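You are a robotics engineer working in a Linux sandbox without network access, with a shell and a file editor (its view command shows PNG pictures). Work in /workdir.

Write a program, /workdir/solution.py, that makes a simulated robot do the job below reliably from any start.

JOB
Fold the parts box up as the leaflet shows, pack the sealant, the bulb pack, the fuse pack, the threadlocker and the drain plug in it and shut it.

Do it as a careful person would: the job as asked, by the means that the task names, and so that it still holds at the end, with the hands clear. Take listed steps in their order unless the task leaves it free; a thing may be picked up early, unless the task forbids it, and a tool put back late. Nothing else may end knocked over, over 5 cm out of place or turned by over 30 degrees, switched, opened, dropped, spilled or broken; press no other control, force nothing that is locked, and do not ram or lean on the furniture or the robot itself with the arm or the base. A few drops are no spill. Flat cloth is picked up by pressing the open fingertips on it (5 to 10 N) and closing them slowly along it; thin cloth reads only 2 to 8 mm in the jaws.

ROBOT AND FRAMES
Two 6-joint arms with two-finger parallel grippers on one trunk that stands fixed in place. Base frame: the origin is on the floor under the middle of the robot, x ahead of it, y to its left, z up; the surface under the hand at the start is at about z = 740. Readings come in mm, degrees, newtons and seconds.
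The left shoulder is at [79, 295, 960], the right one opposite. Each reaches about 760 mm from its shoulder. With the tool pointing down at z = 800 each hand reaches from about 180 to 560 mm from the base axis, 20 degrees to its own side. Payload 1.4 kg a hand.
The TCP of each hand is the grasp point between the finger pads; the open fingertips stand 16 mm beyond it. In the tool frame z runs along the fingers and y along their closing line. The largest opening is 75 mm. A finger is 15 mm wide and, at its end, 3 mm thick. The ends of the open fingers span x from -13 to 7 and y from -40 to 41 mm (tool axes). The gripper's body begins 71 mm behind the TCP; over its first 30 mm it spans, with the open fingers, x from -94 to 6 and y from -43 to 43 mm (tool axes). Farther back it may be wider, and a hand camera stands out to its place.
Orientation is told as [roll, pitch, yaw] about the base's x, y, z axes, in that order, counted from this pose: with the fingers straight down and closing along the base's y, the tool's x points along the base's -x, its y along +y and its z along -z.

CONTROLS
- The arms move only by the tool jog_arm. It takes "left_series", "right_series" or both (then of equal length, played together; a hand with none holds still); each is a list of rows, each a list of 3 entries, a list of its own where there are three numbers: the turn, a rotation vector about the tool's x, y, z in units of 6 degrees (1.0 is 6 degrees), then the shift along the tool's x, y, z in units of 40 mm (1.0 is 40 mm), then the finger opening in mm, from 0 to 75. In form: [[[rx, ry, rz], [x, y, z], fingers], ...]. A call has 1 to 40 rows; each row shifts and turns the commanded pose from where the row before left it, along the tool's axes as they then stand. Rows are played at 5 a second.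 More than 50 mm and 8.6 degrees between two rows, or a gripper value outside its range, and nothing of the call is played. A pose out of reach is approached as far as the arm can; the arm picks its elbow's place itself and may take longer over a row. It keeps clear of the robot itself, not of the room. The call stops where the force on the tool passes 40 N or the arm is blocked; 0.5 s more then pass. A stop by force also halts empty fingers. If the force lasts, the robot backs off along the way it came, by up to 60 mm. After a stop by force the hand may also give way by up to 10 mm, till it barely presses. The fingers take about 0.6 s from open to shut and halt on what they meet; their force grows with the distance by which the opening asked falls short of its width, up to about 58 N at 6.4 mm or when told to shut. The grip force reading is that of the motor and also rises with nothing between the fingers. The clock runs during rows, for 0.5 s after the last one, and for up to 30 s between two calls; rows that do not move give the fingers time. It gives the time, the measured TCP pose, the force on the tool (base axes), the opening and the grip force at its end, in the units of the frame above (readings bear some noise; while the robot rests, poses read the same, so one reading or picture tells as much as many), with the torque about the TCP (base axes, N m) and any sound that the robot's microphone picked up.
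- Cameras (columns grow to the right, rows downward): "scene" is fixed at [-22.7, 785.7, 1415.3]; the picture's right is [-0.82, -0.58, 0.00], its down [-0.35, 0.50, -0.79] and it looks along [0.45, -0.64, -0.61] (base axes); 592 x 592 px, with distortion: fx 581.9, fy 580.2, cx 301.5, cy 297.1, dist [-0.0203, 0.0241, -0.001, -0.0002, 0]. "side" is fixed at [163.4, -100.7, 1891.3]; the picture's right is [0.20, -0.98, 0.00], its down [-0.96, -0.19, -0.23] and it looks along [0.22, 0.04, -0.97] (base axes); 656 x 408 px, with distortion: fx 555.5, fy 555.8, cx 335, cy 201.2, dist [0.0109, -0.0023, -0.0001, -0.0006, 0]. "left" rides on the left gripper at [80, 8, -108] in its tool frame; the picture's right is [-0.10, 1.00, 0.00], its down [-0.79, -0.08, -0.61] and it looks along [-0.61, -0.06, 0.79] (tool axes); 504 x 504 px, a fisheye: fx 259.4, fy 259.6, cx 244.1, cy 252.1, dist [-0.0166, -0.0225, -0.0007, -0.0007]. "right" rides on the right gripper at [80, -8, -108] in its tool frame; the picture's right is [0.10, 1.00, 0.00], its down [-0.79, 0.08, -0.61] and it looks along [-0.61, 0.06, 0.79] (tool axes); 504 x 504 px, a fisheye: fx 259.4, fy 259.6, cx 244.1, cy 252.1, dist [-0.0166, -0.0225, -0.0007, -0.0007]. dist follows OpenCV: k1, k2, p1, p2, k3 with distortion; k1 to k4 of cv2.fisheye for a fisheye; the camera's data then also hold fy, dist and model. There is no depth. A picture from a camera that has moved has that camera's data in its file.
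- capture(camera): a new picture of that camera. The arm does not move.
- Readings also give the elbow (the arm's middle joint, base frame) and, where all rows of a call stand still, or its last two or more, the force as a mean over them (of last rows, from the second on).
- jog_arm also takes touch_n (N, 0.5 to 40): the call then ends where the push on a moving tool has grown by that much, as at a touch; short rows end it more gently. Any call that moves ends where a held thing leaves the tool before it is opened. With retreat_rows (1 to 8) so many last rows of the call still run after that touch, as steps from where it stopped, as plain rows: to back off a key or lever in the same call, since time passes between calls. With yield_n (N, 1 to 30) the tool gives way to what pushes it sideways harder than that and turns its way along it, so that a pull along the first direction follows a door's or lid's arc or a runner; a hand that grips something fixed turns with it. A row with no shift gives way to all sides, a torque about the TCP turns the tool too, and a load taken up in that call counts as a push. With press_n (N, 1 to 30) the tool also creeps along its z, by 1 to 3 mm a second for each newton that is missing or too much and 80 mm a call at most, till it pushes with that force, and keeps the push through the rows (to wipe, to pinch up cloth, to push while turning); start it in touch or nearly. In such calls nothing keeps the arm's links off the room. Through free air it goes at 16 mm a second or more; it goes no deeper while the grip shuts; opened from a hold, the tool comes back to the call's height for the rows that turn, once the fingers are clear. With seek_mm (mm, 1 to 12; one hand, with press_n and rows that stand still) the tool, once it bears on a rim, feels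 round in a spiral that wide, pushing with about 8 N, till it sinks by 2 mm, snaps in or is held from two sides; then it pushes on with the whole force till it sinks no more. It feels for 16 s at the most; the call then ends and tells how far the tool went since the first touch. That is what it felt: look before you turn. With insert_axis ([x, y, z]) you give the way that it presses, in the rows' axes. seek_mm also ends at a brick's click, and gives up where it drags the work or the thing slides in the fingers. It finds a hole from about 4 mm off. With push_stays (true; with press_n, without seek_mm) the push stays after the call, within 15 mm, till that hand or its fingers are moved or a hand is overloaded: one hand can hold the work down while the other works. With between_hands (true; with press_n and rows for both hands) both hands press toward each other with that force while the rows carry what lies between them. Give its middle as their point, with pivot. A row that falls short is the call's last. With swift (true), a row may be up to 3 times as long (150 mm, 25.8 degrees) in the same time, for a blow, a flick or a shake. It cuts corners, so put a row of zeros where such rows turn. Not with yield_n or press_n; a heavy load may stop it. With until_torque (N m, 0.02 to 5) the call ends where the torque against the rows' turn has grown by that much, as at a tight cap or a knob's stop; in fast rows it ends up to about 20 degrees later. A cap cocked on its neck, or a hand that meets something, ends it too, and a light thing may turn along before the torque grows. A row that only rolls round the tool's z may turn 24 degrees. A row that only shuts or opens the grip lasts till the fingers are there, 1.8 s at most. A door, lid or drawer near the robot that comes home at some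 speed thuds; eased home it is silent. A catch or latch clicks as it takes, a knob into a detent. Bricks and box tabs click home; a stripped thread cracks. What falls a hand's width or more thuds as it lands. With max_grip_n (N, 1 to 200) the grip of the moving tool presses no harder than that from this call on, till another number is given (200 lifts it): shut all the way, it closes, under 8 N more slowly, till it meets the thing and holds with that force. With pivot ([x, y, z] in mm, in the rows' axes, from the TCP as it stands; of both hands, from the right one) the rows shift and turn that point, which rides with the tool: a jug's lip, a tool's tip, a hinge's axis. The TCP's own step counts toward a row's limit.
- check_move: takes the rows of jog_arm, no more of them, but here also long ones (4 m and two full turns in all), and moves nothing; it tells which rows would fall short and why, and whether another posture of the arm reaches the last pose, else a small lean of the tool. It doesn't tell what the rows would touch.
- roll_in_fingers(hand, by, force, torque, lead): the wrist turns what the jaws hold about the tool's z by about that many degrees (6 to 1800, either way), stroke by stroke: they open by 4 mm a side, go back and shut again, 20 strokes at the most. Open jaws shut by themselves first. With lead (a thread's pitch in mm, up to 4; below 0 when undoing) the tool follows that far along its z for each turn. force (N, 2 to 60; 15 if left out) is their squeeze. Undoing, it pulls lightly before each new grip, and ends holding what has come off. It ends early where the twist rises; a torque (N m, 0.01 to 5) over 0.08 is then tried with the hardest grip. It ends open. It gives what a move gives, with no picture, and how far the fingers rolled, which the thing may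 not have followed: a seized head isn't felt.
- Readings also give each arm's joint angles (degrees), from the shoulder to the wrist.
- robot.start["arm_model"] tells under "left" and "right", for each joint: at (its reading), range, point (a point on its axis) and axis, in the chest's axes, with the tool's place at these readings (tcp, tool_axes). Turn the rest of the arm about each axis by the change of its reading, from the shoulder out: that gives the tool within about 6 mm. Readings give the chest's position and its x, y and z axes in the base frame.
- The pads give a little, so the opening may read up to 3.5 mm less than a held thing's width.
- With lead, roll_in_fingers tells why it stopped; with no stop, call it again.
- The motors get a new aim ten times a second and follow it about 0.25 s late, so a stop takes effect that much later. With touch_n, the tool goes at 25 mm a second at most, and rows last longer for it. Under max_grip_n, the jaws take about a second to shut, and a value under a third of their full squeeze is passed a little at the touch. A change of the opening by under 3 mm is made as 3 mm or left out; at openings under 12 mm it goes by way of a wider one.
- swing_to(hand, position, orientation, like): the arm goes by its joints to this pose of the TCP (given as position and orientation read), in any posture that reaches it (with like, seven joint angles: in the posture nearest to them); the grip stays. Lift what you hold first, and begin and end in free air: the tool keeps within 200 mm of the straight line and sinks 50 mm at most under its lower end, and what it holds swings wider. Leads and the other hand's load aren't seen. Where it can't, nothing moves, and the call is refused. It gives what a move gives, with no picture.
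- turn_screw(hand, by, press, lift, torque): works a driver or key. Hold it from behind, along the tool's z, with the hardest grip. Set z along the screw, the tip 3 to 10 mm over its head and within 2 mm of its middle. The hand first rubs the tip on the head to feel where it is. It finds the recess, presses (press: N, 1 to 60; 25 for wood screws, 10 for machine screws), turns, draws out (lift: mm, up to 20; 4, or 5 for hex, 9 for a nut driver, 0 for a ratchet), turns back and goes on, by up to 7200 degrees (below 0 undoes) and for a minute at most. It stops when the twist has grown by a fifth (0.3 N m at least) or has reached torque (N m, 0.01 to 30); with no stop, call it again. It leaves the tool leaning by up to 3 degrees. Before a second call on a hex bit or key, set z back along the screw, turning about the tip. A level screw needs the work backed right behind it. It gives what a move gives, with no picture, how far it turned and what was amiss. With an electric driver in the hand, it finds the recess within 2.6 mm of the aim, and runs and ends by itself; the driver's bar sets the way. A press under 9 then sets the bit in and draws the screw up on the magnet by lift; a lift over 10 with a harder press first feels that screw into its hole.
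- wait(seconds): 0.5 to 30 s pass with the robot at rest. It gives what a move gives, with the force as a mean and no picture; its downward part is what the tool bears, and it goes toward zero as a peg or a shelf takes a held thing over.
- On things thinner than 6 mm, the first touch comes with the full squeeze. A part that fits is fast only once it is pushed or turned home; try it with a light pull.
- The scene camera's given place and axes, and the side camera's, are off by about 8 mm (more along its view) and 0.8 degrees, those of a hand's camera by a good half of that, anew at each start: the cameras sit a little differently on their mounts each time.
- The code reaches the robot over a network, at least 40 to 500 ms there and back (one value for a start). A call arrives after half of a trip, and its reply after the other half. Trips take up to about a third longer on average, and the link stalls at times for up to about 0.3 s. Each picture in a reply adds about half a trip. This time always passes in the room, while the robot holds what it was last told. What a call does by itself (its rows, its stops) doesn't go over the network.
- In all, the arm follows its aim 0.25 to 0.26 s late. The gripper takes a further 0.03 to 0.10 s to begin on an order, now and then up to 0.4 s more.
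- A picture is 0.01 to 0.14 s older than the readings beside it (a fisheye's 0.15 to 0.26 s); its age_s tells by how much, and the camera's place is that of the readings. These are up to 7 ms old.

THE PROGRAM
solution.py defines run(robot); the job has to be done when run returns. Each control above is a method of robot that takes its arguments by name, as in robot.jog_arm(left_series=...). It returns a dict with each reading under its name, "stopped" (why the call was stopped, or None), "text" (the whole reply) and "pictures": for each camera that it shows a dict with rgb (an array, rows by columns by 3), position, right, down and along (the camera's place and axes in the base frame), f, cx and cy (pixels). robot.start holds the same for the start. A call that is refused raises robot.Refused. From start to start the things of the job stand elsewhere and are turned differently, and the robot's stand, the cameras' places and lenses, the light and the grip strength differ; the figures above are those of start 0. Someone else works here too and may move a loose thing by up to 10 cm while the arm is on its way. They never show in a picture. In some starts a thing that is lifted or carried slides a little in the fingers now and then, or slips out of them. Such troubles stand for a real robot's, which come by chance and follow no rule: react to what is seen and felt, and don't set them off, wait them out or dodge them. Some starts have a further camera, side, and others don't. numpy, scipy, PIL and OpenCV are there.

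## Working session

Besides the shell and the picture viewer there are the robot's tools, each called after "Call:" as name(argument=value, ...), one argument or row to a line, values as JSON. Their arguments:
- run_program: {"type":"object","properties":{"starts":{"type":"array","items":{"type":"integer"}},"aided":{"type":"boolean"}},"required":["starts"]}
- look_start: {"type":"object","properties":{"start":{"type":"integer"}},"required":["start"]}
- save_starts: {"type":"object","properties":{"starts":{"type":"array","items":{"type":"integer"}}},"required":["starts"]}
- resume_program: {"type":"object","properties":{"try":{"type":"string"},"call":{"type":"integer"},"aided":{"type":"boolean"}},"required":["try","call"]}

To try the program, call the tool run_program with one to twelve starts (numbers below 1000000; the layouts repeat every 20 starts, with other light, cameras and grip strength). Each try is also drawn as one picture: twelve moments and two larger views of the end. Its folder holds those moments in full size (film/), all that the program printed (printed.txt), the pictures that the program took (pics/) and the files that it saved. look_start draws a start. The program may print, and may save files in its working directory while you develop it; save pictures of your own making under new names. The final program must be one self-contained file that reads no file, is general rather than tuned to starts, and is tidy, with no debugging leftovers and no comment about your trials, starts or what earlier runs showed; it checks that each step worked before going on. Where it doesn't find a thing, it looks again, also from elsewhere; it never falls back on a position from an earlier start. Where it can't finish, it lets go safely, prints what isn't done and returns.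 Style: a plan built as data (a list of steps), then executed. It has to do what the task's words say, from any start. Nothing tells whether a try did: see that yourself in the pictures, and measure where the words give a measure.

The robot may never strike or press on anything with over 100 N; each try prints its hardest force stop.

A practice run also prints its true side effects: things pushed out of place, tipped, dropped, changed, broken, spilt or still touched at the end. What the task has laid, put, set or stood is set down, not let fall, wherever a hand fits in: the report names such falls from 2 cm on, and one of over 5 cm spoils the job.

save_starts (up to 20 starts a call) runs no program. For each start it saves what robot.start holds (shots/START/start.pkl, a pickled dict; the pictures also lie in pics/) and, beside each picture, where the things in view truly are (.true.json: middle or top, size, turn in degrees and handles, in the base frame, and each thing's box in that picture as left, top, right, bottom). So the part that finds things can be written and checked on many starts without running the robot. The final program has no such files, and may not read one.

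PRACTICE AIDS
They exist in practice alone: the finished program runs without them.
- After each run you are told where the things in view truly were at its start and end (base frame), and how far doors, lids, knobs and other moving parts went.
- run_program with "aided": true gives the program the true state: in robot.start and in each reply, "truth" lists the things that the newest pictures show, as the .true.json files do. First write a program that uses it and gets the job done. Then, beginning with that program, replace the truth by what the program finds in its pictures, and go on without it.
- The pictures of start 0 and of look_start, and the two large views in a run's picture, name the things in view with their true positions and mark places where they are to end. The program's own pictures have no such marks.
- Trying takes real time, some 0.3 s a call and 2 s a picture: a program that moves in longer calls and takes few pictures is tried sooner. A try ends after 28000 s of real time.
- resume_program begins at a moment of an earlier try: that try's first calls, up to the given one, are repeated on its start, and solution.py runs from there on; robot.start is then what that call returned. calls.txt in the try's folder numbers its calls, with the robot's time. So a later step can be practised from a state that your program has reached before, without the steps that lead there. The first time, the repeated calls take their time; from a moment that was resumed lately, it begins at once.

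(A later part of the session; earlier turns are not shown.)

View /workdir/v/m.png

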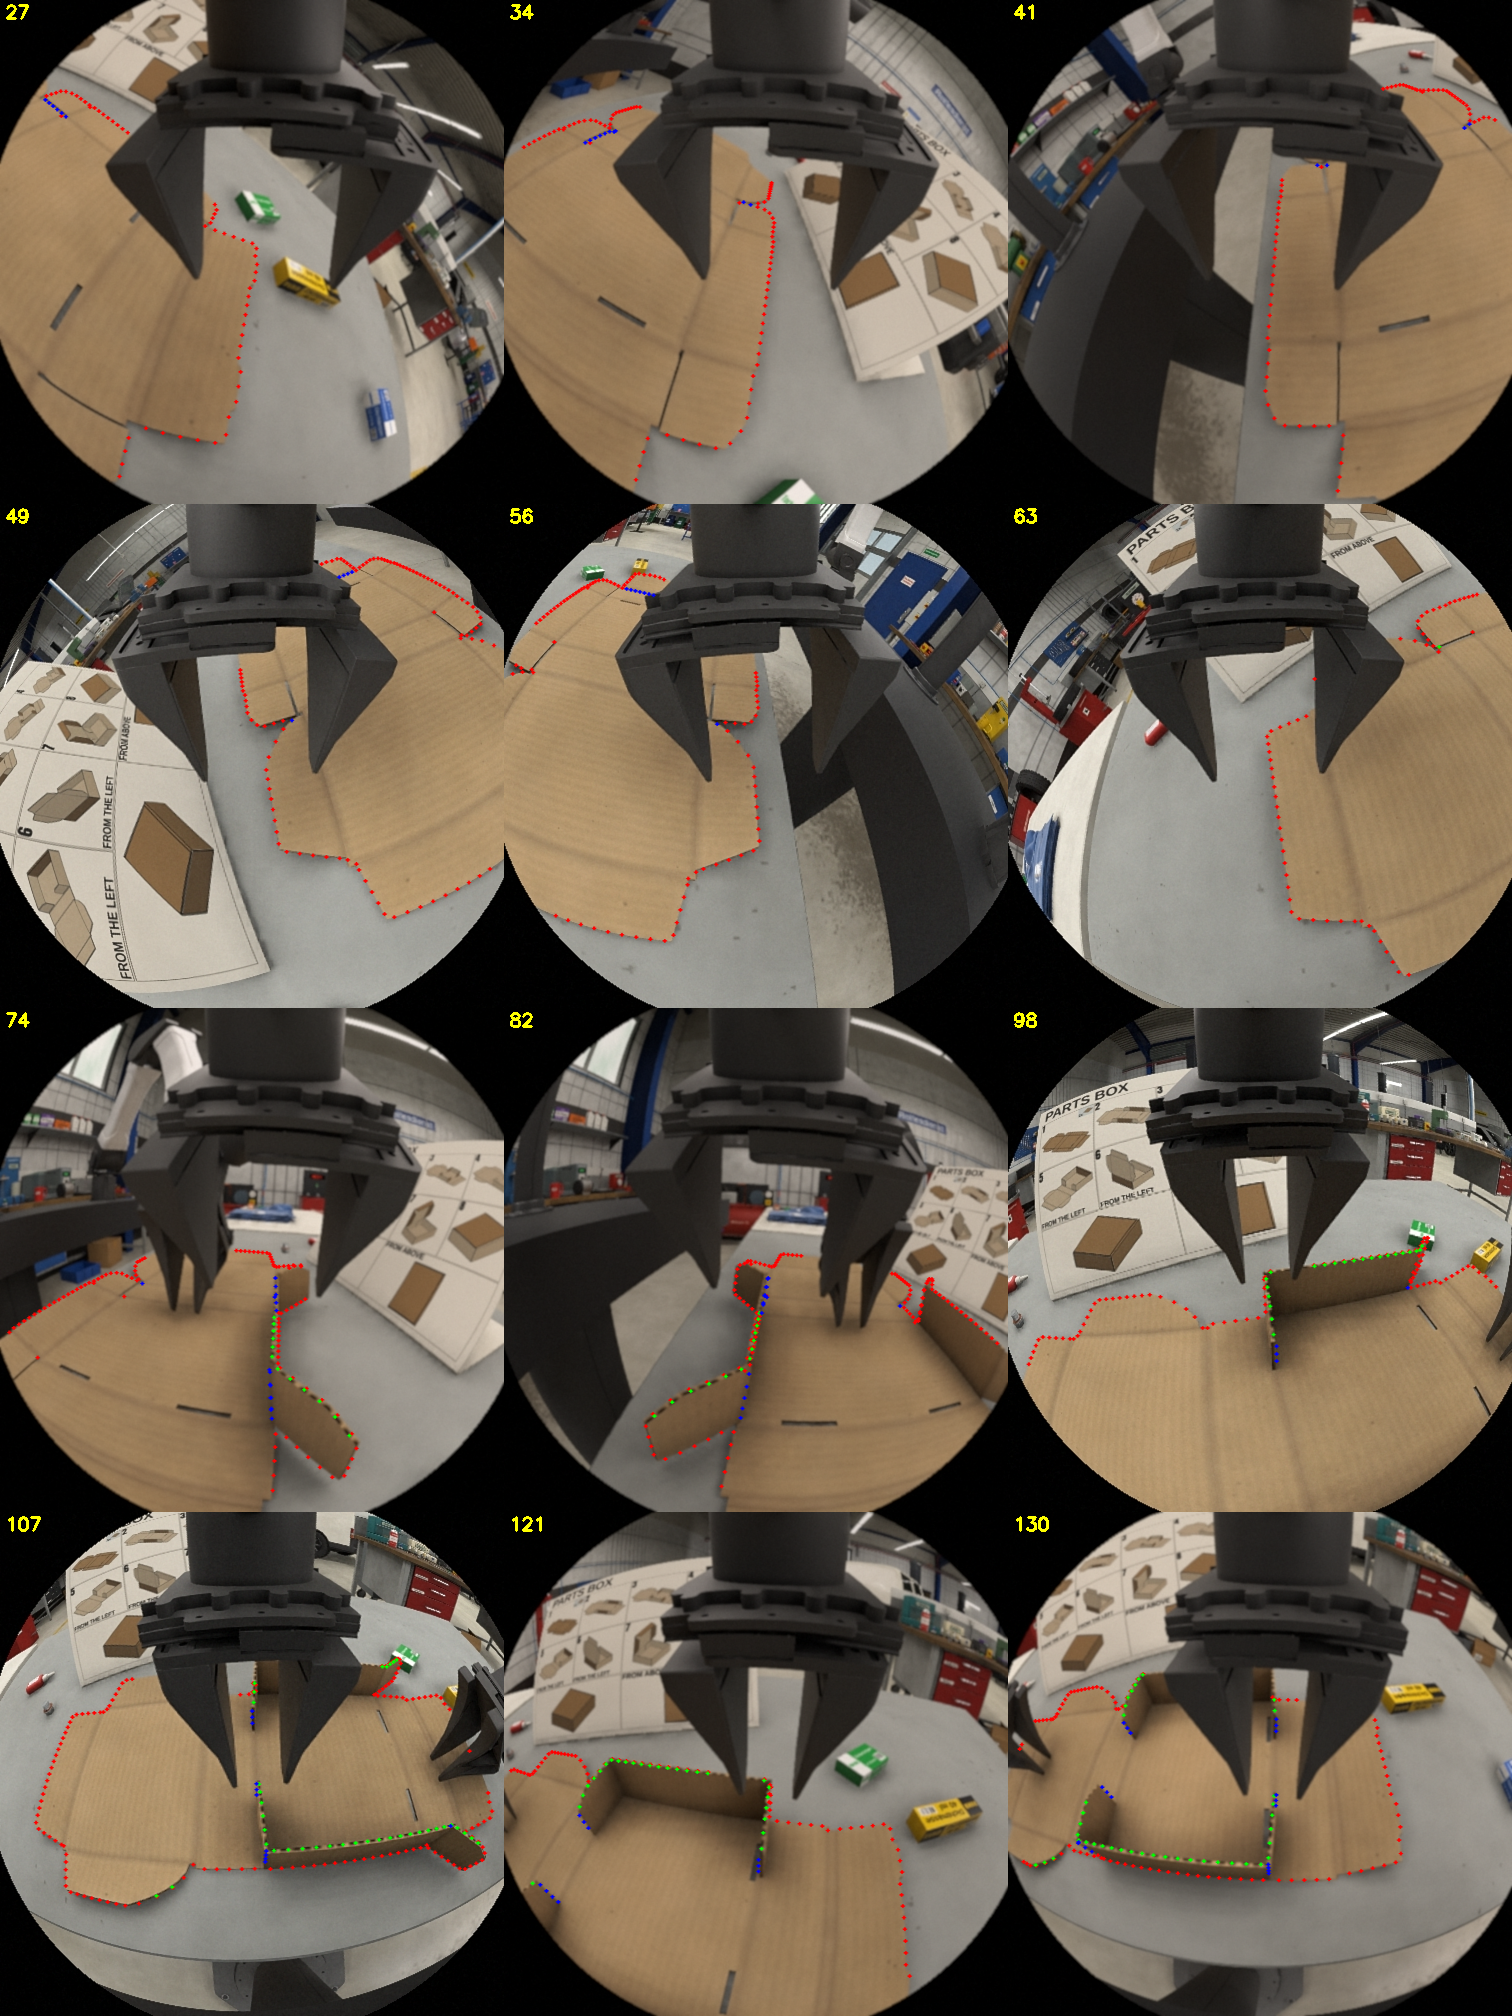

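```bash
cd /workdir/dev; cat > design.py <<'E'
from vt import *
rng=np.random.default_rng(2);s=-1;st=Fake(0).start
M=inverse(read_pose(st,'right'))@camera_pose(st['pictures']['right']);pic=st['pictures']['right']
def cam(q,x): return forward(s,q+x[:6])@M@small_move(x[6:12])
def J(q):
    T=cam(q,np.zeros(12));o=[]
    for e in np.eye(12):
        D=inverse(T)@cam(q,e*.01);o.append(np.r_[D[:3,3]/1.2,turn_of(D[:3,:3])/.3]/.01)
    for e in np.eye(6)[[0,1,5]]:
        D=inverse(T)@small_move(-e*.01,vec(380,0,740))@T;o.append(np.r_[D[:3,3]/1.2,turn_of(D[:3,:3])/.3]/.01)
    return np.array(o).T
work=[((430,-90,0),90,15,0),((280,-90,0),90,0,20),((450,-90,30),90,38,0),((350,-220,0),0,15,-30),((370,-200,10),0,30,45),((370,-110,10),0,0,0),((470,-150,30),80,10,0),((270,-150,30),-80,0,0),((370,-110,55),0,0,55),((450,-400,10),0,20,0)]
W=np.vstack([np.c_[jacobian(s,joints_for(s,hand_pose(vec(*p)+Z*740,*o))[0],fingertip())*17.45,np.zeros((3,6)),-np.eye(3)[:,:2],-np.cross(Z,vec(*p)-vec(380,0,0))*.01745] for p,*o in work])
boxes=[Box(frame(rz(a),(x,y,740))) for x,y,a in((379,64,3),(470,-123,19),(298,-172,1),(446,86,23),(420,-193,5),(482,3,-2),(295,-48,-8))]
boxes+=[Box(MIRROR@b.pose) for b in boxes]
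C=[]
while len(C)<500:
    p=(10*round(rng.uniform(26,42)),10*round(rng.uniform(-26,0)),10*round(rng.uniform(11,20)));o=tuple(5*round(v/5) for v in(rng.uniform(-90,100),rng.uniform(-20,35),rng.uniform(-40,45)))
    q,m=joints_for(s,hand_pose(vec(*p)+Z*740,*o))
    if m<10: continue
    b=arm_balls(s,q,30)
    if gap_to_block(b,*CHEST_PLATE)<45 or (b[:,0]+b[:,3]-.45*(b[:,2]-740)).max()>450 or (b[:,2]-b[:,3]).min()<830: continue
    v=View(pic,forward(s,q)@M,b);ok=True
    for bx in boxes:
        fr=bx.frames();e=visible_edges(fr,v);P=placed(fr,e.panel,e.point);d=np.linalg.norm(P-v.eye,axis=1)
        if (d<420).sum()<55: ok=False;break
    if ok: C.append((p,o,J(q),q))
H0=np.diag(1/vec(2,2,2,2,2,4,4,4,4,.3,.3,.3,1e3,1e3,1e3)**2)
def cost(S): return np.sqrt(np.trace(W@np.linalg.solve(H0+sum(C[i][2].T@C[i][2] for i in S),W.T))/len(work))
for n in(5,6,8):
    S=list(range(n))
    for it in range(3):
        for k in range(n): S[k]=min((i for i in range(len(C)) if i not in S[:k]+S[k+1:]),key=lambda i:cost(S[:k]+[i]+S[k+1:]))
    print(n,round(cost(S),2),sorted([(*C[i][0],*C[i][1]) for i in S],key=lambda t:t[3]))
E
time python3 design.py
```

```text
5 1.45 [(410, -160, 170, -80, -20, 20), (400, 0, 120, -75, 20, 45), (410, -40, 130, 25, 15, -35), (340, -150, 120, 55, 20, 40), (350, -100, 150, 90, 25, -30)]
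6 1.33 [(410, -160, 170, -80, -20, 20), (400, 0, 120, -75, 20, 45), (410, -40, 130, 25, 15, -35), (340, -150, 120, 55, 20, 40), (360, -190, 110, 60, 30, -25), (410, -80, 120, 90, 20, 15)]
8 1.15 [(410, -160, 170, -80, -20, 20), (400, 0, 120, -75, 20, 45), (400, -160, 180, -75, -5, -5), (410, -40, 130, 25, 15, -35), (370, -80, 110, 45, 30, 45), (360, -190, 110, 60, 30, -25), (380, -60, 180, 80, -10, -40), (410, -80, 120, 90, 20, 15)]
real	1m21.784s
user	1m21.213s
sys	0m0.161s
```

```bash
cd /workdir; python3 - <<'E'
s=open('src/p3_vision.py').read()
s=s.replace("OUTLINE, FLUTES, SHADE = range(3)       # how an edge shows: card against grey, a dashed cut, card against card",
"# How an edge shows: card against grey, a dashed cut, card against card, the dark line of a flat crease.\nOUTLINE, FLUTES, SHADE, CREASE = range(4)")
s=s.replace('''    clear &= (first_panel(frames, view.eye, points - 2 * across, panel)[1] > -3) & (depth > -3)
''','''    clear &= (first_panel(frames, view.eye, points - 2 * across, panel)[1] > -3) & (depth > -3)
    flat = (joined > panel) & ((frames[panel, :3, 2] * frames[joined, :3, 2]).sum(axis=1) > 0.9)
''')
s=s.replace('''(abs(out[:, 0]) < 0.7))}''','''(abs(out[:, 0]) < 0.7)),
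             CREASE: flat & (above > 0.5) & (far < 1.2 * view.lens["f"])}''')
s=s.replace('''    return Edges(panel[pick], np.where((kind == FLUTES)[:, None], middle[pick], rim[pick]), along[pick], outward, kind)''',
'''    point = np.choose(kind[:, None], [rim[pick], middle[pick], rim[pick], middle[pick] + Z * CARD / 2])
    return Edges(panel[pick], point, along[pick], outward, kind)''')
s=s.replace('''np.arange(-2 * reach - 3, 2 * reach + 4) / 2''','''np.arange(-2 * reach - 8, 2 * reach + 9) / 2''')
s=s.replace('''    strength = np.choose(edges.kind[:, None], [
        (warm[:, :-6] - warm[:, 6:]) / 0.3,
        (dashes[:, 2:-4] + dashes[:, 3:-3] + dashes[:, 4:-2] - 0.06) / 0.3,
        abs(shade[:, :-6] - shade[:, 6:]) / 0.4])
    return offsets[3:-3], np.tanh(np.maximum(0, strength))''','''
    def at(profile, *steps):
        return np.mean([np.roll(profile, -step, axis=1)[:, 8:-8] for step in steps], axis=0)

    strength = np.choose(edges.kind[:, None], [
        (at(warm, -3) - at(warm, 3)) / 0.3, (at(dashes, -1, 0, 1) - 0.02) / 0.1,
        abs(at(shade, -3) - at(shade, 3)) / 0.4, (at(shade, -8, 8) - at(shade, -1, 1)) / 0.12])
    return offsets[8:-8], np.tanh(np.maximum(0, strength))''')
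s=s.replace("np.where(edges.kind == SHADE, 0.3, 1)","np.where(edges.kind < SHADE, 1, 0.4)").replace("found[edges.kind != SHADE].mean()","found[edges.kind < SHADE].mean()")
s=s.replace("if len(edges.kind) < 10:","if (edges.kind < SHADE).sum() < 10:")
s+='''# ---------------------------------------------------------------- the table seen from above

GRID_STEP, GRID_CORNER = 3.0, vec(120, -750)
GRID = np.stack(np.meshgrid(*(corner + GRID_STEP * np.arange(count) for corner, count in zip(GRID_CORNER, (260, 500))),
                            indexing="ij"), axis=-1)
Ground = namedtuple("Ground", "shown light warm green")


def ground_of(view, height=0.0):
    """The view laid onto a level plane, with the table's own shade and colour taken out."""
    points = np.dstack([GRID, np.full(GRID.shape[:2], TABLE + height)])
    sight = points - view.eye
    shown = view.shows(points.reshape(-1, 3)).reshape(GRID.shape[:2]) & (unit(sight)[..., 2] < -0.3)
    light, warm, green = (view.values(image, view.pixels(points)) for image in (view.light, view.warm, view.green))
    if shown.sum() < 100:
        return Ground(shown & False, light, warm, green)
    grey = shown & (abs(warm - np.percentile(warm[shown], 25)) < 0.08)
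    return Ground(shown, *(layer - np.median(layer[grey]) for layer in (light, warm, green)))


def to_grid(points):
    return (np.asarray(points)[..., :2] - GRID_CORNER) / GRID_STEP


def card_evidence(ground):
    """Above 0 where the ground has the card's colour, below 0 where it has another."""
    card = (ground.warm > 0.25) & (ground.warm < 1.0) & (abs(ground.green) < 0.2)
    return np.where(card, 1, -1).astype(np.float32) * ground.shown


def search_box(box, views, yaws):
    """The place on the table where the box's outline best covers what has the card's colour in the views."""
    evidence, best = [card_evidence(ground_of(view)) for view in views], (-np.inf, box)
    half = 125
    for yaw in yaws:
        turned = Box(about(box.pose[:3, 3], Z, yaw) @ box.pose, box.angles)
        score = 0
        for view, card in zip(views, evidence):
            stamp = np.zeros((2 * half + 1, 2 * half + 1), np.float32)
            for panel, T in zip(PANELS.values(), turned.frames()):
                sight = apply(T, np.pad(panel.outline, ((0, 0), (0, 1)))) - view.eye
                cast = view.eye + sight * ((TABLE - view.eye[2]) / np.minimum(sight[:, 2:], -20))
                cv2.fillPoly(stamp, [np.int32((cast - box.pose[:3, 3])[:, 1::-1] / GRID_STEP + half + 0.5)], 1)
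            score = score + cv2.filter2D(card, -1, stamp, borderType=cv2.BORDER_CONSTANT)
        if score.max() > best[0]:
            place = GRID[np.unravel_index(score.argmax(), score.shape)]
            best = score.max(), Box(shifted(turned.pose, [*(place - box.pose[:2, 3]), 0]), box.angles)
    return best[1]


'''
open('src/p3_vision.py','w').write(s)
s=open('src/p4_motion.py').read()
s=s.replace('''        self.mount = np.eye(4)                          # true camera pose in the reported one
''','''        self.camera = inverse(read_pose(reply, name)) @ camera_pose(reply["pictures"][name])
        self.mount = np.eye(4)                          # true camera pose in the reported one
''')
open('src/p4_motion.py','w').write(s)
s=open('dev/lib.py').read()
s=s.replace("    tap,b,f=begin(robot)","    tap,b,f=begin(robot)")
open('dev/lib.py','w').write(s)
s=open('dev/vt.py').read()
s=s.replace("[(0,0,255),(0,255,0),(255,0,0)]","[(0,0,255),(0,255,0),(255,0,0),(255,255,0)]")
open('dev/vt.py','w').write(s)
s=open('dev/proto.py').read()
s=s.replace("    if isinstance(robot,Fake): robot.start=log[call][2];","    robot.start=dict(log[call][2] if isinstance(robot,Fake) else robot.start,pictures=log[0][2]['pictures'])\n    if isinstance(robot,Fake): ")
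open('dev/proto.py','w').write(s)
E
cat > solution.py <<'E'
import sys; sys.path.insert(0,'/workdir/dev')
from lib import *
HOME=(290,330,215,0,22,0)
TOUR=[(300,400,190,20,30,0),(280,120,220,0,22,0),(410,160,170,80,-20,-20),(400,0,130,75,20,-45),(410,40,130,-25,15,35),(370,80,120,-45,30,-45),(360,190,120,-60,30,25),(380,60,180,-80,-10,40),(410,80,120,-90,20,-15)]
def run(robot,pose=None):
    tap=Tap(robot);b=Bench(tap)
    if isinstance(robot,Fake): b.box=Box(frame(None,(400,0,740)));checked(b)
    tap.extra=lambda:dict(arms={h:{k:getattr(a,k) for k in('sent','aim','lean','heading','opening')} for h,a in b.arms.items()})
    b.blocks=[(vec(520,-350,740),vec(900,350,860),None),(vec(560,-350,740),vec(900,350,1030),None)]
    def go(arm,x,y,z,yaw,pitch,roll):
        s=arm.side;b.travel(arm,Way(hand_pose((x,y*s,740+z),yaw*s,pitch,roll*s),14),still=2);tap.capture(camera=arm.name)
    try:
        first=sorted(b.arms.values(),key=lambda a:-abs(a.pose[1,3]))
        for arm in first: go(arm,*HOME)
        tap.capture(camera='scene')
        for arm in first:
            for p in TOUR: go(arm,*p)
            b.travel(arm,Way(hand_pose((290,330*arm.side,955),0,22)))
    except Trouble as e: print('TROUBLE',e)
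    finally: tap.save()
E
python3 - <<'E'
s=open('/workdir/src/p5_bench.py').read()
s=s.replace("def travel(self, arm, way):","def travel(self, arm, way, still=0):").replace("step=45, rotation=8)","step=45, rotation=8, still=still)")
open('/workdir/src/p5_bench.py','w').write(s)
E
cd dev; python3 vt.py 049 0 140; python3 - <<'E'
from proto import *
import runpy
ns=runpy.run_path('/workdir/solution.py')
for i in range(20):
    r=Fake(i);ns['run'](r);print(i,round(r.t),end='; ')
E
```

```text
27 r 102 0.97 [-3.3 -2.5 -1.7] [-0.3  0.2  0.3] *WT6:-2.2~8.8 *IW15:+5.6~11.0 0.3
34 r 128 0.99 [ 0.2 -0.8 -0.3] [0.  0.1 0.3] *FS14:-0.1~3.1 0.2
41 r 116 0.99 [-1.9 -0.6 -1.2] [-0.3  0.2  0.7] *NS16:+0.7~4.6 0.2
49 l 125 0.98 [-0.7  0.5 -0.2] [-0.3 -0.   0.3] *FWi16:+3.0~6.1 0.2
56 l 108 0.92 [-5.5 -0.3 -0.3] [ 0.   0.3 -0.1] *NWi17:+2.4~5.1 0.2
63 l 81 0.95 [-2.5  2.8 -1.1] [-0.1  0.2 -0.1] *flap20:+0.4~4.0 0.2
74 r 96 0.82 [ 2.4 -0.8  0. ] [-0.1  0.2 -0.1] *FS95:+1.2~0.8 *FFE-38:+1.6~1.0 *FBE-41:+2.5~3.6 0.5
82 r 129 0.87 [-0.5 -0.9 -2.5] [ 0.1  0.6 -0. ] *NS95:+0.7~0.7 *NFE-40:+1.0~0.9 *NBE-40:+1.1~1.8 0.5
98 l 168 0.94 [ 1.6 -3.2  0.3] [-0.2 -0.   0.6] *FBE86:+0.1~1.3 0.3
107 l 214 0.96 [ 0.8 -0.7  0.9] [-0.   0.3  0.5] *NBE87:-0.1~1.2 0.3
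121 r 160 0.95 [-0.4  0.1 -0.9] [-0.3  0.1  0.4] FS92:+1.5~1.0 *FFE87:+0.8~1.1 0.2
130 r 187 0.93 [-0.9 -1.6 -1.6] [-0.6  0.4  0.3] *NFE86:+0.9~1.5 0.3
139 r 104 0.77 [-2.1 -1.7 -1.9] [-0.3  0.4 -0.1] *FW49:-0.8~1.2 0.3
0 102; 1 102; 2 102; 3 101; 4 102; 5 102; 6 101; 7 101; 8 101; 9 103; 10 102; 11 102; 12 101; 13 101; 14 102; 15 103; 16 102; 17 103; 18 102; 19 104; 
```

```bash
cd /workdir; ls; ls src dev; wc -l src/*.py solution.py; ls runs | tail -5
```

```text
dev
pics
runs
shots
solution.py
src
start0
v
dev:
__pycache__
an1.py
an2.py
an3.py
an4.py
an5.py
an6.py
an7.py
an8.py
bot.py
close1.py
col.py
design.py
dry.py
f1.py
feas.py
fit1.pkl
full1.py
kin.py
lay.py
lib.py
mk.py
proto.py
show.py
tr.py
vt.py

src:
p1_geometry.py
p2_box.py
p3_vision.py
p4_motion.py
p5_bench.py
p6_fold.py
  210 src/p1_geometry.py
   99 src/p2_box.py
  272 src/p3_vision.py
  143 src/p4_motion.py
   57 src/p5_bench.py
  286 src/p6_fold.py
   20 solution.py
 1087 total
055_start0
056_start0
057_start0
058_start0
059_start0
```

```bash
cd /workdir; cat src/p1_geometry.py src/p2_box.py
```

```text
import math
import re
from collections import namedtuple

import cv2
import numpy as np
from scipy.optimize import least_squares
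from scipy.spatial.transform import Rotation

# ---------------------------------------------------------------- geometry (mm, degrees, newtons)

X, Y, Z = np.eye(3)
MIRROR = np.diag([1.0, -1.0, 1.0, 1.0])
FINGERS_DOWN = np.diag([-1.0, 1.0, -1.0])
TABLE = 740.0


class Trouble(Exception):
    """A step could not be done as it was meant."""


def vec(*values):
    return np.array(values, float)


def norm(v):
    return float(np.linalg.norm(v))


def cos_sin(angle):
    return math.cos(math.radians(angle)), math.sin(math.radians(angle))


def rx(angle):
    c, s = cos_sin(angle)
    return np.array([[1, 0, 0], [0, c, -s], [0, s, c]])


def ry(angle):
    c, s = cos_sin(angle)
    return np.array([[c, 0, s], [0, 1, 0], [-s, 0, c]])


def rz(angle):
    c, s = cos_sin(angle)
    return np.array([[c, -s, 0], [s, c, 0], [0, 0, 1]])


def turn(rotation_vector):
    return cv2.Rodrigues(np.radians(np.asarray(rotation_vector, float)))[0]


def turn_of(matrix):
    return Rotation.from_matrix(matrix).as_rotvec(degrees=True)


def frame(rotation=None, origin=(0, 0, 0)):
    T = np.eye(4)
    if rotation is not None:
        T[:3, :3] = rotation
    T[:3, 3] = origin
    return T


def inverse(T):
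    return frame(T[:3, :3].T, -T[:3, :3].T @ T[:3, 3])


def apply(T, points):
    return np.asarray(points, float) @ T[:3, :3].T + T[:3, 3]


def about(point, axis, angle):
    """The turn about a line."""
    R = turn(np.asarray(axis, float) * angle)
    return frame(R, point - R @ point)


def shifted(T, shift):
    return frame(origin=shift) @ T


def heading(T):
    return math.degrees(math.atan2(T[1, 0], T[0, 0]))


def wrapped(angle, period=360.0):
    return (angle + period / 2) % period - period / 2


def fingertip(finger=0, opening=0.0):
    """The inner edge of one finger's end (finger +1 or -1) in the tool frame; 0 is between them."""
    return vec(1, finger * opening / 2, 16)


def hand_pose(point, yaw=0.0, pitch=0.0, roll=0.0, at=fingertip()):
    """The pose that puts the tool's point `at` on `point`.

    Pitch leans the hand to its camera's side; roll points the fingers toward the tool's +y.
    """
    R = rz(yaw) @ ry(-pitch) @ rx(roll) @ FINGERS_DOWN
    return frame(R, np.asarray(point, float) - R @ at)


def between(A, B, count, at=np.zeros(3)):
    """Poses from A (left out) to B, along which the tool's point `at` goes straight."""
    rotation = turn_of(A[:3, :3].T @ B[:3, :3])
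    a, b = apply(A, at), apply(B, at)
    poses = []
    for k in range(1, count + 1):
        R = A[:3, :3] @ turn(rotation * k / count)
        poses.append(frame(R, a + (b - a) * k / count - R @ at))
    return poses


def steps_between(A, B, shift, rotation):
    far = norm(A[:3, 3] - B[:3, 3]) / shift
    turned = norm(turn_of(A[:3, :3].T @ B[:3, :3])) / rotation
    return max(1, math.ceil(max(far, turned)))


# ---------------------------------------------------------------- the arms' build

SIDE = {"left": 1, "right": -1}
JOINT_RANGE = np.array([[-148, 173], [-88, 118], [2, 175], [-88, 88], [2, 178], [-118, 118.0]])
UPPER_ARM, FOREARM, ELBOW_BEND, WRIST, HAND, HAND_OFFSET = 264.0, 252.24, 13.76, 74.0, 166.3, 44.0
JOINT_STIFFNESS = vec(80, 80, 80, 12, 12, 10)       # N m per radian
CHEST_PLATE = (vec(-200, -430, 800), vec(150, 430, 850))


def arm_chain(side, q):
    """The tool's pose, the joints' places from the shoulder out, and the wrist link's axes."""
    swing = rz(-side * q[0])
    shoulder = vec(60, 300 * side, 960) + 20 * swing[:, 0]
    elbow = shoulder + UPPER_ARM * (swing @ ry(q[1]))[:, 2]
    wrist = elbow + FOREARM * (swing @ ry(q[1] + q[2] - ELBOW_BEND))[:, 2]
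    link = swing @ ry(q[1] + q[2] + q[3])
    cuff = wrist + WRIST * link[:, 2]
    R = link @ rx(-side * (q[4] - 90)) @ rz(-side * q[5])
    return frame(R, cuff + R @ vec(HAND_OFFSET, 0, HAND)), (shoulder, elbow, wrist, cuff), link


def forward(side, q):
    return arm_chain(side, q)[0]


def joints_for(side, T):
    """The joint angles for a tool pose, and how far they stay from their ends (below 0: too far)."""
    R = T[:3, :3]
    cuff = T[:3, 3] - R @ vec(HAND_OFFSET, 0, HAND) - vec(60, 300 * side, 960)
    swing = math.degrees(math.atan2(cuff[1], cuff[0]))
    local = rz(-swing) @ R
    aside = math.degrees(math.asin(min(1.0, max(-1.0, local[1, 2]))))
    pitch = math.degrees(math.atan2(local[0, 2], local[2, 2])) % 360
    rest = (ry(pitch) @ rx(-aside)).T @ local
    c, s = cos_sin(pitch)
    out, up = math.hypot(cuff[0], cuff[1]) - 20 - WRIST * s, cuff[2] - WRIST * c
    bend = (out * out + up * up - UPPER_ARM ** 2 - FOREARM ** 2) / (2 * UPPER_ARM * FOREARM)
    bend = math.acos(min(1.0, max(-1.0, bend)))
    lift = math.degrees(math.atan2(out, up)
                        - math.atan2(FOREARM * math.sin(bend), UPPER_ARM + FOREARM * math.cos(bend)))
    elbow = math.degrees(bend) + ELBOW_BEND
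    q = vec(-side * swing, lift, elbow, pitch - lift - elbow, 90 + side * aside, -side * heading(rest))
    stretch = math.degrees(bend) - 15 - max(0.0, math.hypot(out, up) - UPPER_ARM - FOREARM)
    return q, min((q - JOINT_RANGE[:, 0]).min(), (JOINT_RANGE[:, 1] - q).min(), stretch)


def jacobian(side, q, at):
    """How the tool's point `at` moves with each joint, in metres per radian."""
    here = apply(forward(side, q), at)
    moved = [apply(forward(side, q + 1e-3 * step), at) for step in np.eye(6)]
    return (np.array(moved) - here).T / (1000 * math.radians(1e-3))


def beads(a, b, count, radius):
    return np.c_[np.linspace(a, b, count), np.full(count, radius)]


FINGER_BALLS = np.array([[1, 1, 12, 4], [-3, 3, 2, 7], [-1, 6, -16, 8], [-22, 6, -16, 9], [-5, 13, -38, 13],
                         [-30, 13, -40, 13], [-55, 13, -48, 10], [-82, 13, -55, 11.0]])
BODY_BALLS = np.vstack([[[x, y, -70, 15] for x in (-7, -44, -81) for y in (-33, 0, 33)], [[-82, 0, -98, 17]],
                        beads((-44, 0, -105), (-44, 0, -165), 3, 30), beads((0, 0, -123), (60, 7, -123), 4, 8),
                        [[88, 8, -120, 20]]])
FINGER_BALL_COUNT = 2 * len(FINGER_BALLS)
HAND_BALL_COUNT = FINGER_BALL_COUNT + len(BODY_BALLS)


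def arm_balls(side, q, opening):
    """Balls (x, y, z, radius) that cover the fingers, the hand and the arm, in that order."""
    T, (shoulder, elbow, wrist, cuff), link = arm_chain(side, q)
    finger = FINGER_BALLS + vec(0, opening / 2, 0, 0)
    hand = np.vstack([finger, finger * vec(1, -1, 1, 1), BODY_BALLS * vec(1, side, 1, 1)])
    hand[:, :3] = apply(T, hand[:, :3])
    crook = elbow - 60 * (rz(-side * q[0]) @ ry(q[1] + q[2]))[:, 0]
    housings = [[*(wrist + link @ vec(-40, 0, 35)), 30], [*(wrist + 35 * link[:, 2]), 28],
                [*(cuff - 50 * link[:, 0]), 32], [*(cuff - 72 * link[:, 0]), 32]]
    return np.vstack([hand, housings, beads(crook, wrist, 7, 30), beads(shoulder, elbow, 6, 36)[2:]])


def gap_to_balls(balls, others):
    apart = np.linalg.norm(balls[:, None, :3] - others[None, :, :3], axis=2)
    return float((apart - balls[:, None, 3] - others[None, :, 3]).min())


def gap_to_block(balls, low, high, pose=None):
    centres = balls[:, :3] if pose is None else apply(inverse(pose), balls[:, :3])
    outside = np.maximum(0, np.maximum(low - centres, centres - high))
    return float((np.linalg.norm(outside, axis=1) - balls[:, 3]).min())


# ---------------------------------------------------------------- the parts box
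# Its frame lies on the table under the middle of the floor panel, with y toward the lid and x away
# from the robot. The frame is a mirrored one where the lid lies to the robot's right.

CARD = 2.8
Panel = namedtuple("Panel", "parent hinge outward length outline")


def both_halves(half):
    return half + [(-x, y) for x, y in reversed(half)]


def make_panels():
    panels = {}

    def add(name, parent, hinge, outward, length, outline):
        panels[name] = Panel(parent, vec(*hinge, CARD / 2), outward, length, np.array(outline, float))

    add("floor", None, (0, 0), Y, 0, both_halves([(101.5, -81.5), (101.5, 81.6)]))
    add("front wall", "floor", (0, -81.5), -Y, 52.9, both_halves([(102.7, -81.5), (102.7, -134.4)]))
    add("wall top", "front wall", (0, -134.4), -Y, 6.9, both_halves([(99.4, -134.4), (99.4, -141.3)]))
    add("inner wall", "wall top", (0, -141.3), -Y, 50.9, both_halves(
        [(99.4, -141.3), (95.5, -192.2), (71.5, -192.2), (71.5, -195.2), (38.5, -195.2), (38.5, -192.2)]))
    add("back wall", "floor", (0, 81.6), Y, 53.0, both_halves([(101.8, 81.6), (101.8, 134.6)]))
    add("lid", "back wall", (0, 134.6), Y, 153.9, both_halves([(97.9, 134.6), (97.9, 288.0)]))
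    add("flap", "lid", (0, 288.5), Y, 44.8, both_halves([(93.3, 288.5), (81.1, 333.3)]))
    for name, s in (("far", 1), ("near", -1)):
        add(f"{name} side", "floor", (101.5 * s, 0), X * s, 53.4,
            [(101.5 * s, -78.5), (154.9 * s, -78.5), (154.9 * s, 78.5), (101.5 * s, 78.5)])
        for end, e in (("front", -1), ("back", 1)):
            ear = [(104.8, 78.2), (153.1, 78.2), (153.1, 119), (143, 138.2), (104.8, 138.2)]
            add(f"{name} {end} ear", f"{name} side", (129 * s, 78.2 * e), Y * e, 60.0,
                [(x * s, y * e) for x, y in ear])
        wing = [(97, 141.2), (105.4, 142.9), (115.9, 149.5), (125.5, 160), (134.8, 175), (142.9, 190.9),
                (142.9, 265), (98.8, 282.1), (97, 282.1)]
        add(f"{name} wing", "lid", (97 * s, 228), X * s, 45.9, [(x * s, y) for x, y in wing])
    return panels


PANELS = make_panels()
HINGED = [name for name in PANELS if name != "floor"]


def fold_axis(name):
    return np.cross(PANELS[name].outward, Z)


def panel_frames(angles):
    """For each panel, the move from its place in the flat blank to its place at these fold angles."""
    frames = {"floor": np.eye(4)}
    for name in HINGED:
        panel = PANELS[name]
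        frames[name] = frames[panel.parent] @ about(panel.hinge, fold_axis(name), angles[name])
    return frames


def inside_outline(points, outline):
    """Which of the points (n, 2) lie within the outline."""
    a, b = outline, np.roll(outline, -1, axis=0)
    x, y = points[:, :1], points[:, 1:2]
    rise = np.where(b[:, 1] == a[:, 1], 1e-9, b[:, 1] - a[:, 1])
    crossed = ((a[:, 1] > y) != (b[:, 1] > y)) & (x < a[:, 0] + (y - a[:, 1]) * (b[:, 0] - a[:, 0]) / rise)
    return crossed.sum(axis=1) % 2 == 1


def gaps_to_panel(balls, name, pose):
    """Each ball's distance from one panel whose flat place is moved by `pose`."""
    local = apply(inverse(pose), balls[:, :3])
    a = PANELS[name].outline
    edge = np.roll(a, -1, axis=0) - a
    offset = local[:, None, :2] - a
    along = np.clip((offset * edge).sum(axis=2) / (edge * edge).sum(axis=1), 0, 1)
    beside = np.linalg.norm(offset - along[..., None] * edge, axis=2).min(axis=1)
    beside[inside_outline(local[:, :2], a)] = 0
    return np.hypot(beside, np.maximum(0, abs(local[:, 2] - CARD / 2) - CARD / 2)) - balls[:, 3]


class Box:
    """What is known of the parts box: its frame and the angle of each crease."""

    def __init__(self, pose, angles=None):
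        self.pose = pose
        self.angles = angles or dict.fromkeys(HINGED, 0.0)

    @property
    def mirrored(self):
        return np.linalg.det(self.pose[:3, :3]) < 0

    def frames(self):
        return self.pose @ np.array(list(panel_frames(self.angles).values()))

    def tool_pose(self, local):
        """A hand's pose in the box's frame, told in the base frame."""
        return self.pose @ local @ (MIRROR if self.mirrored else np.eye(4))

    def gap(self, balls):
        return min(gaps_to_panel(balls, name, T).min() for name, T in zip(PANELS, self.frames()))
```

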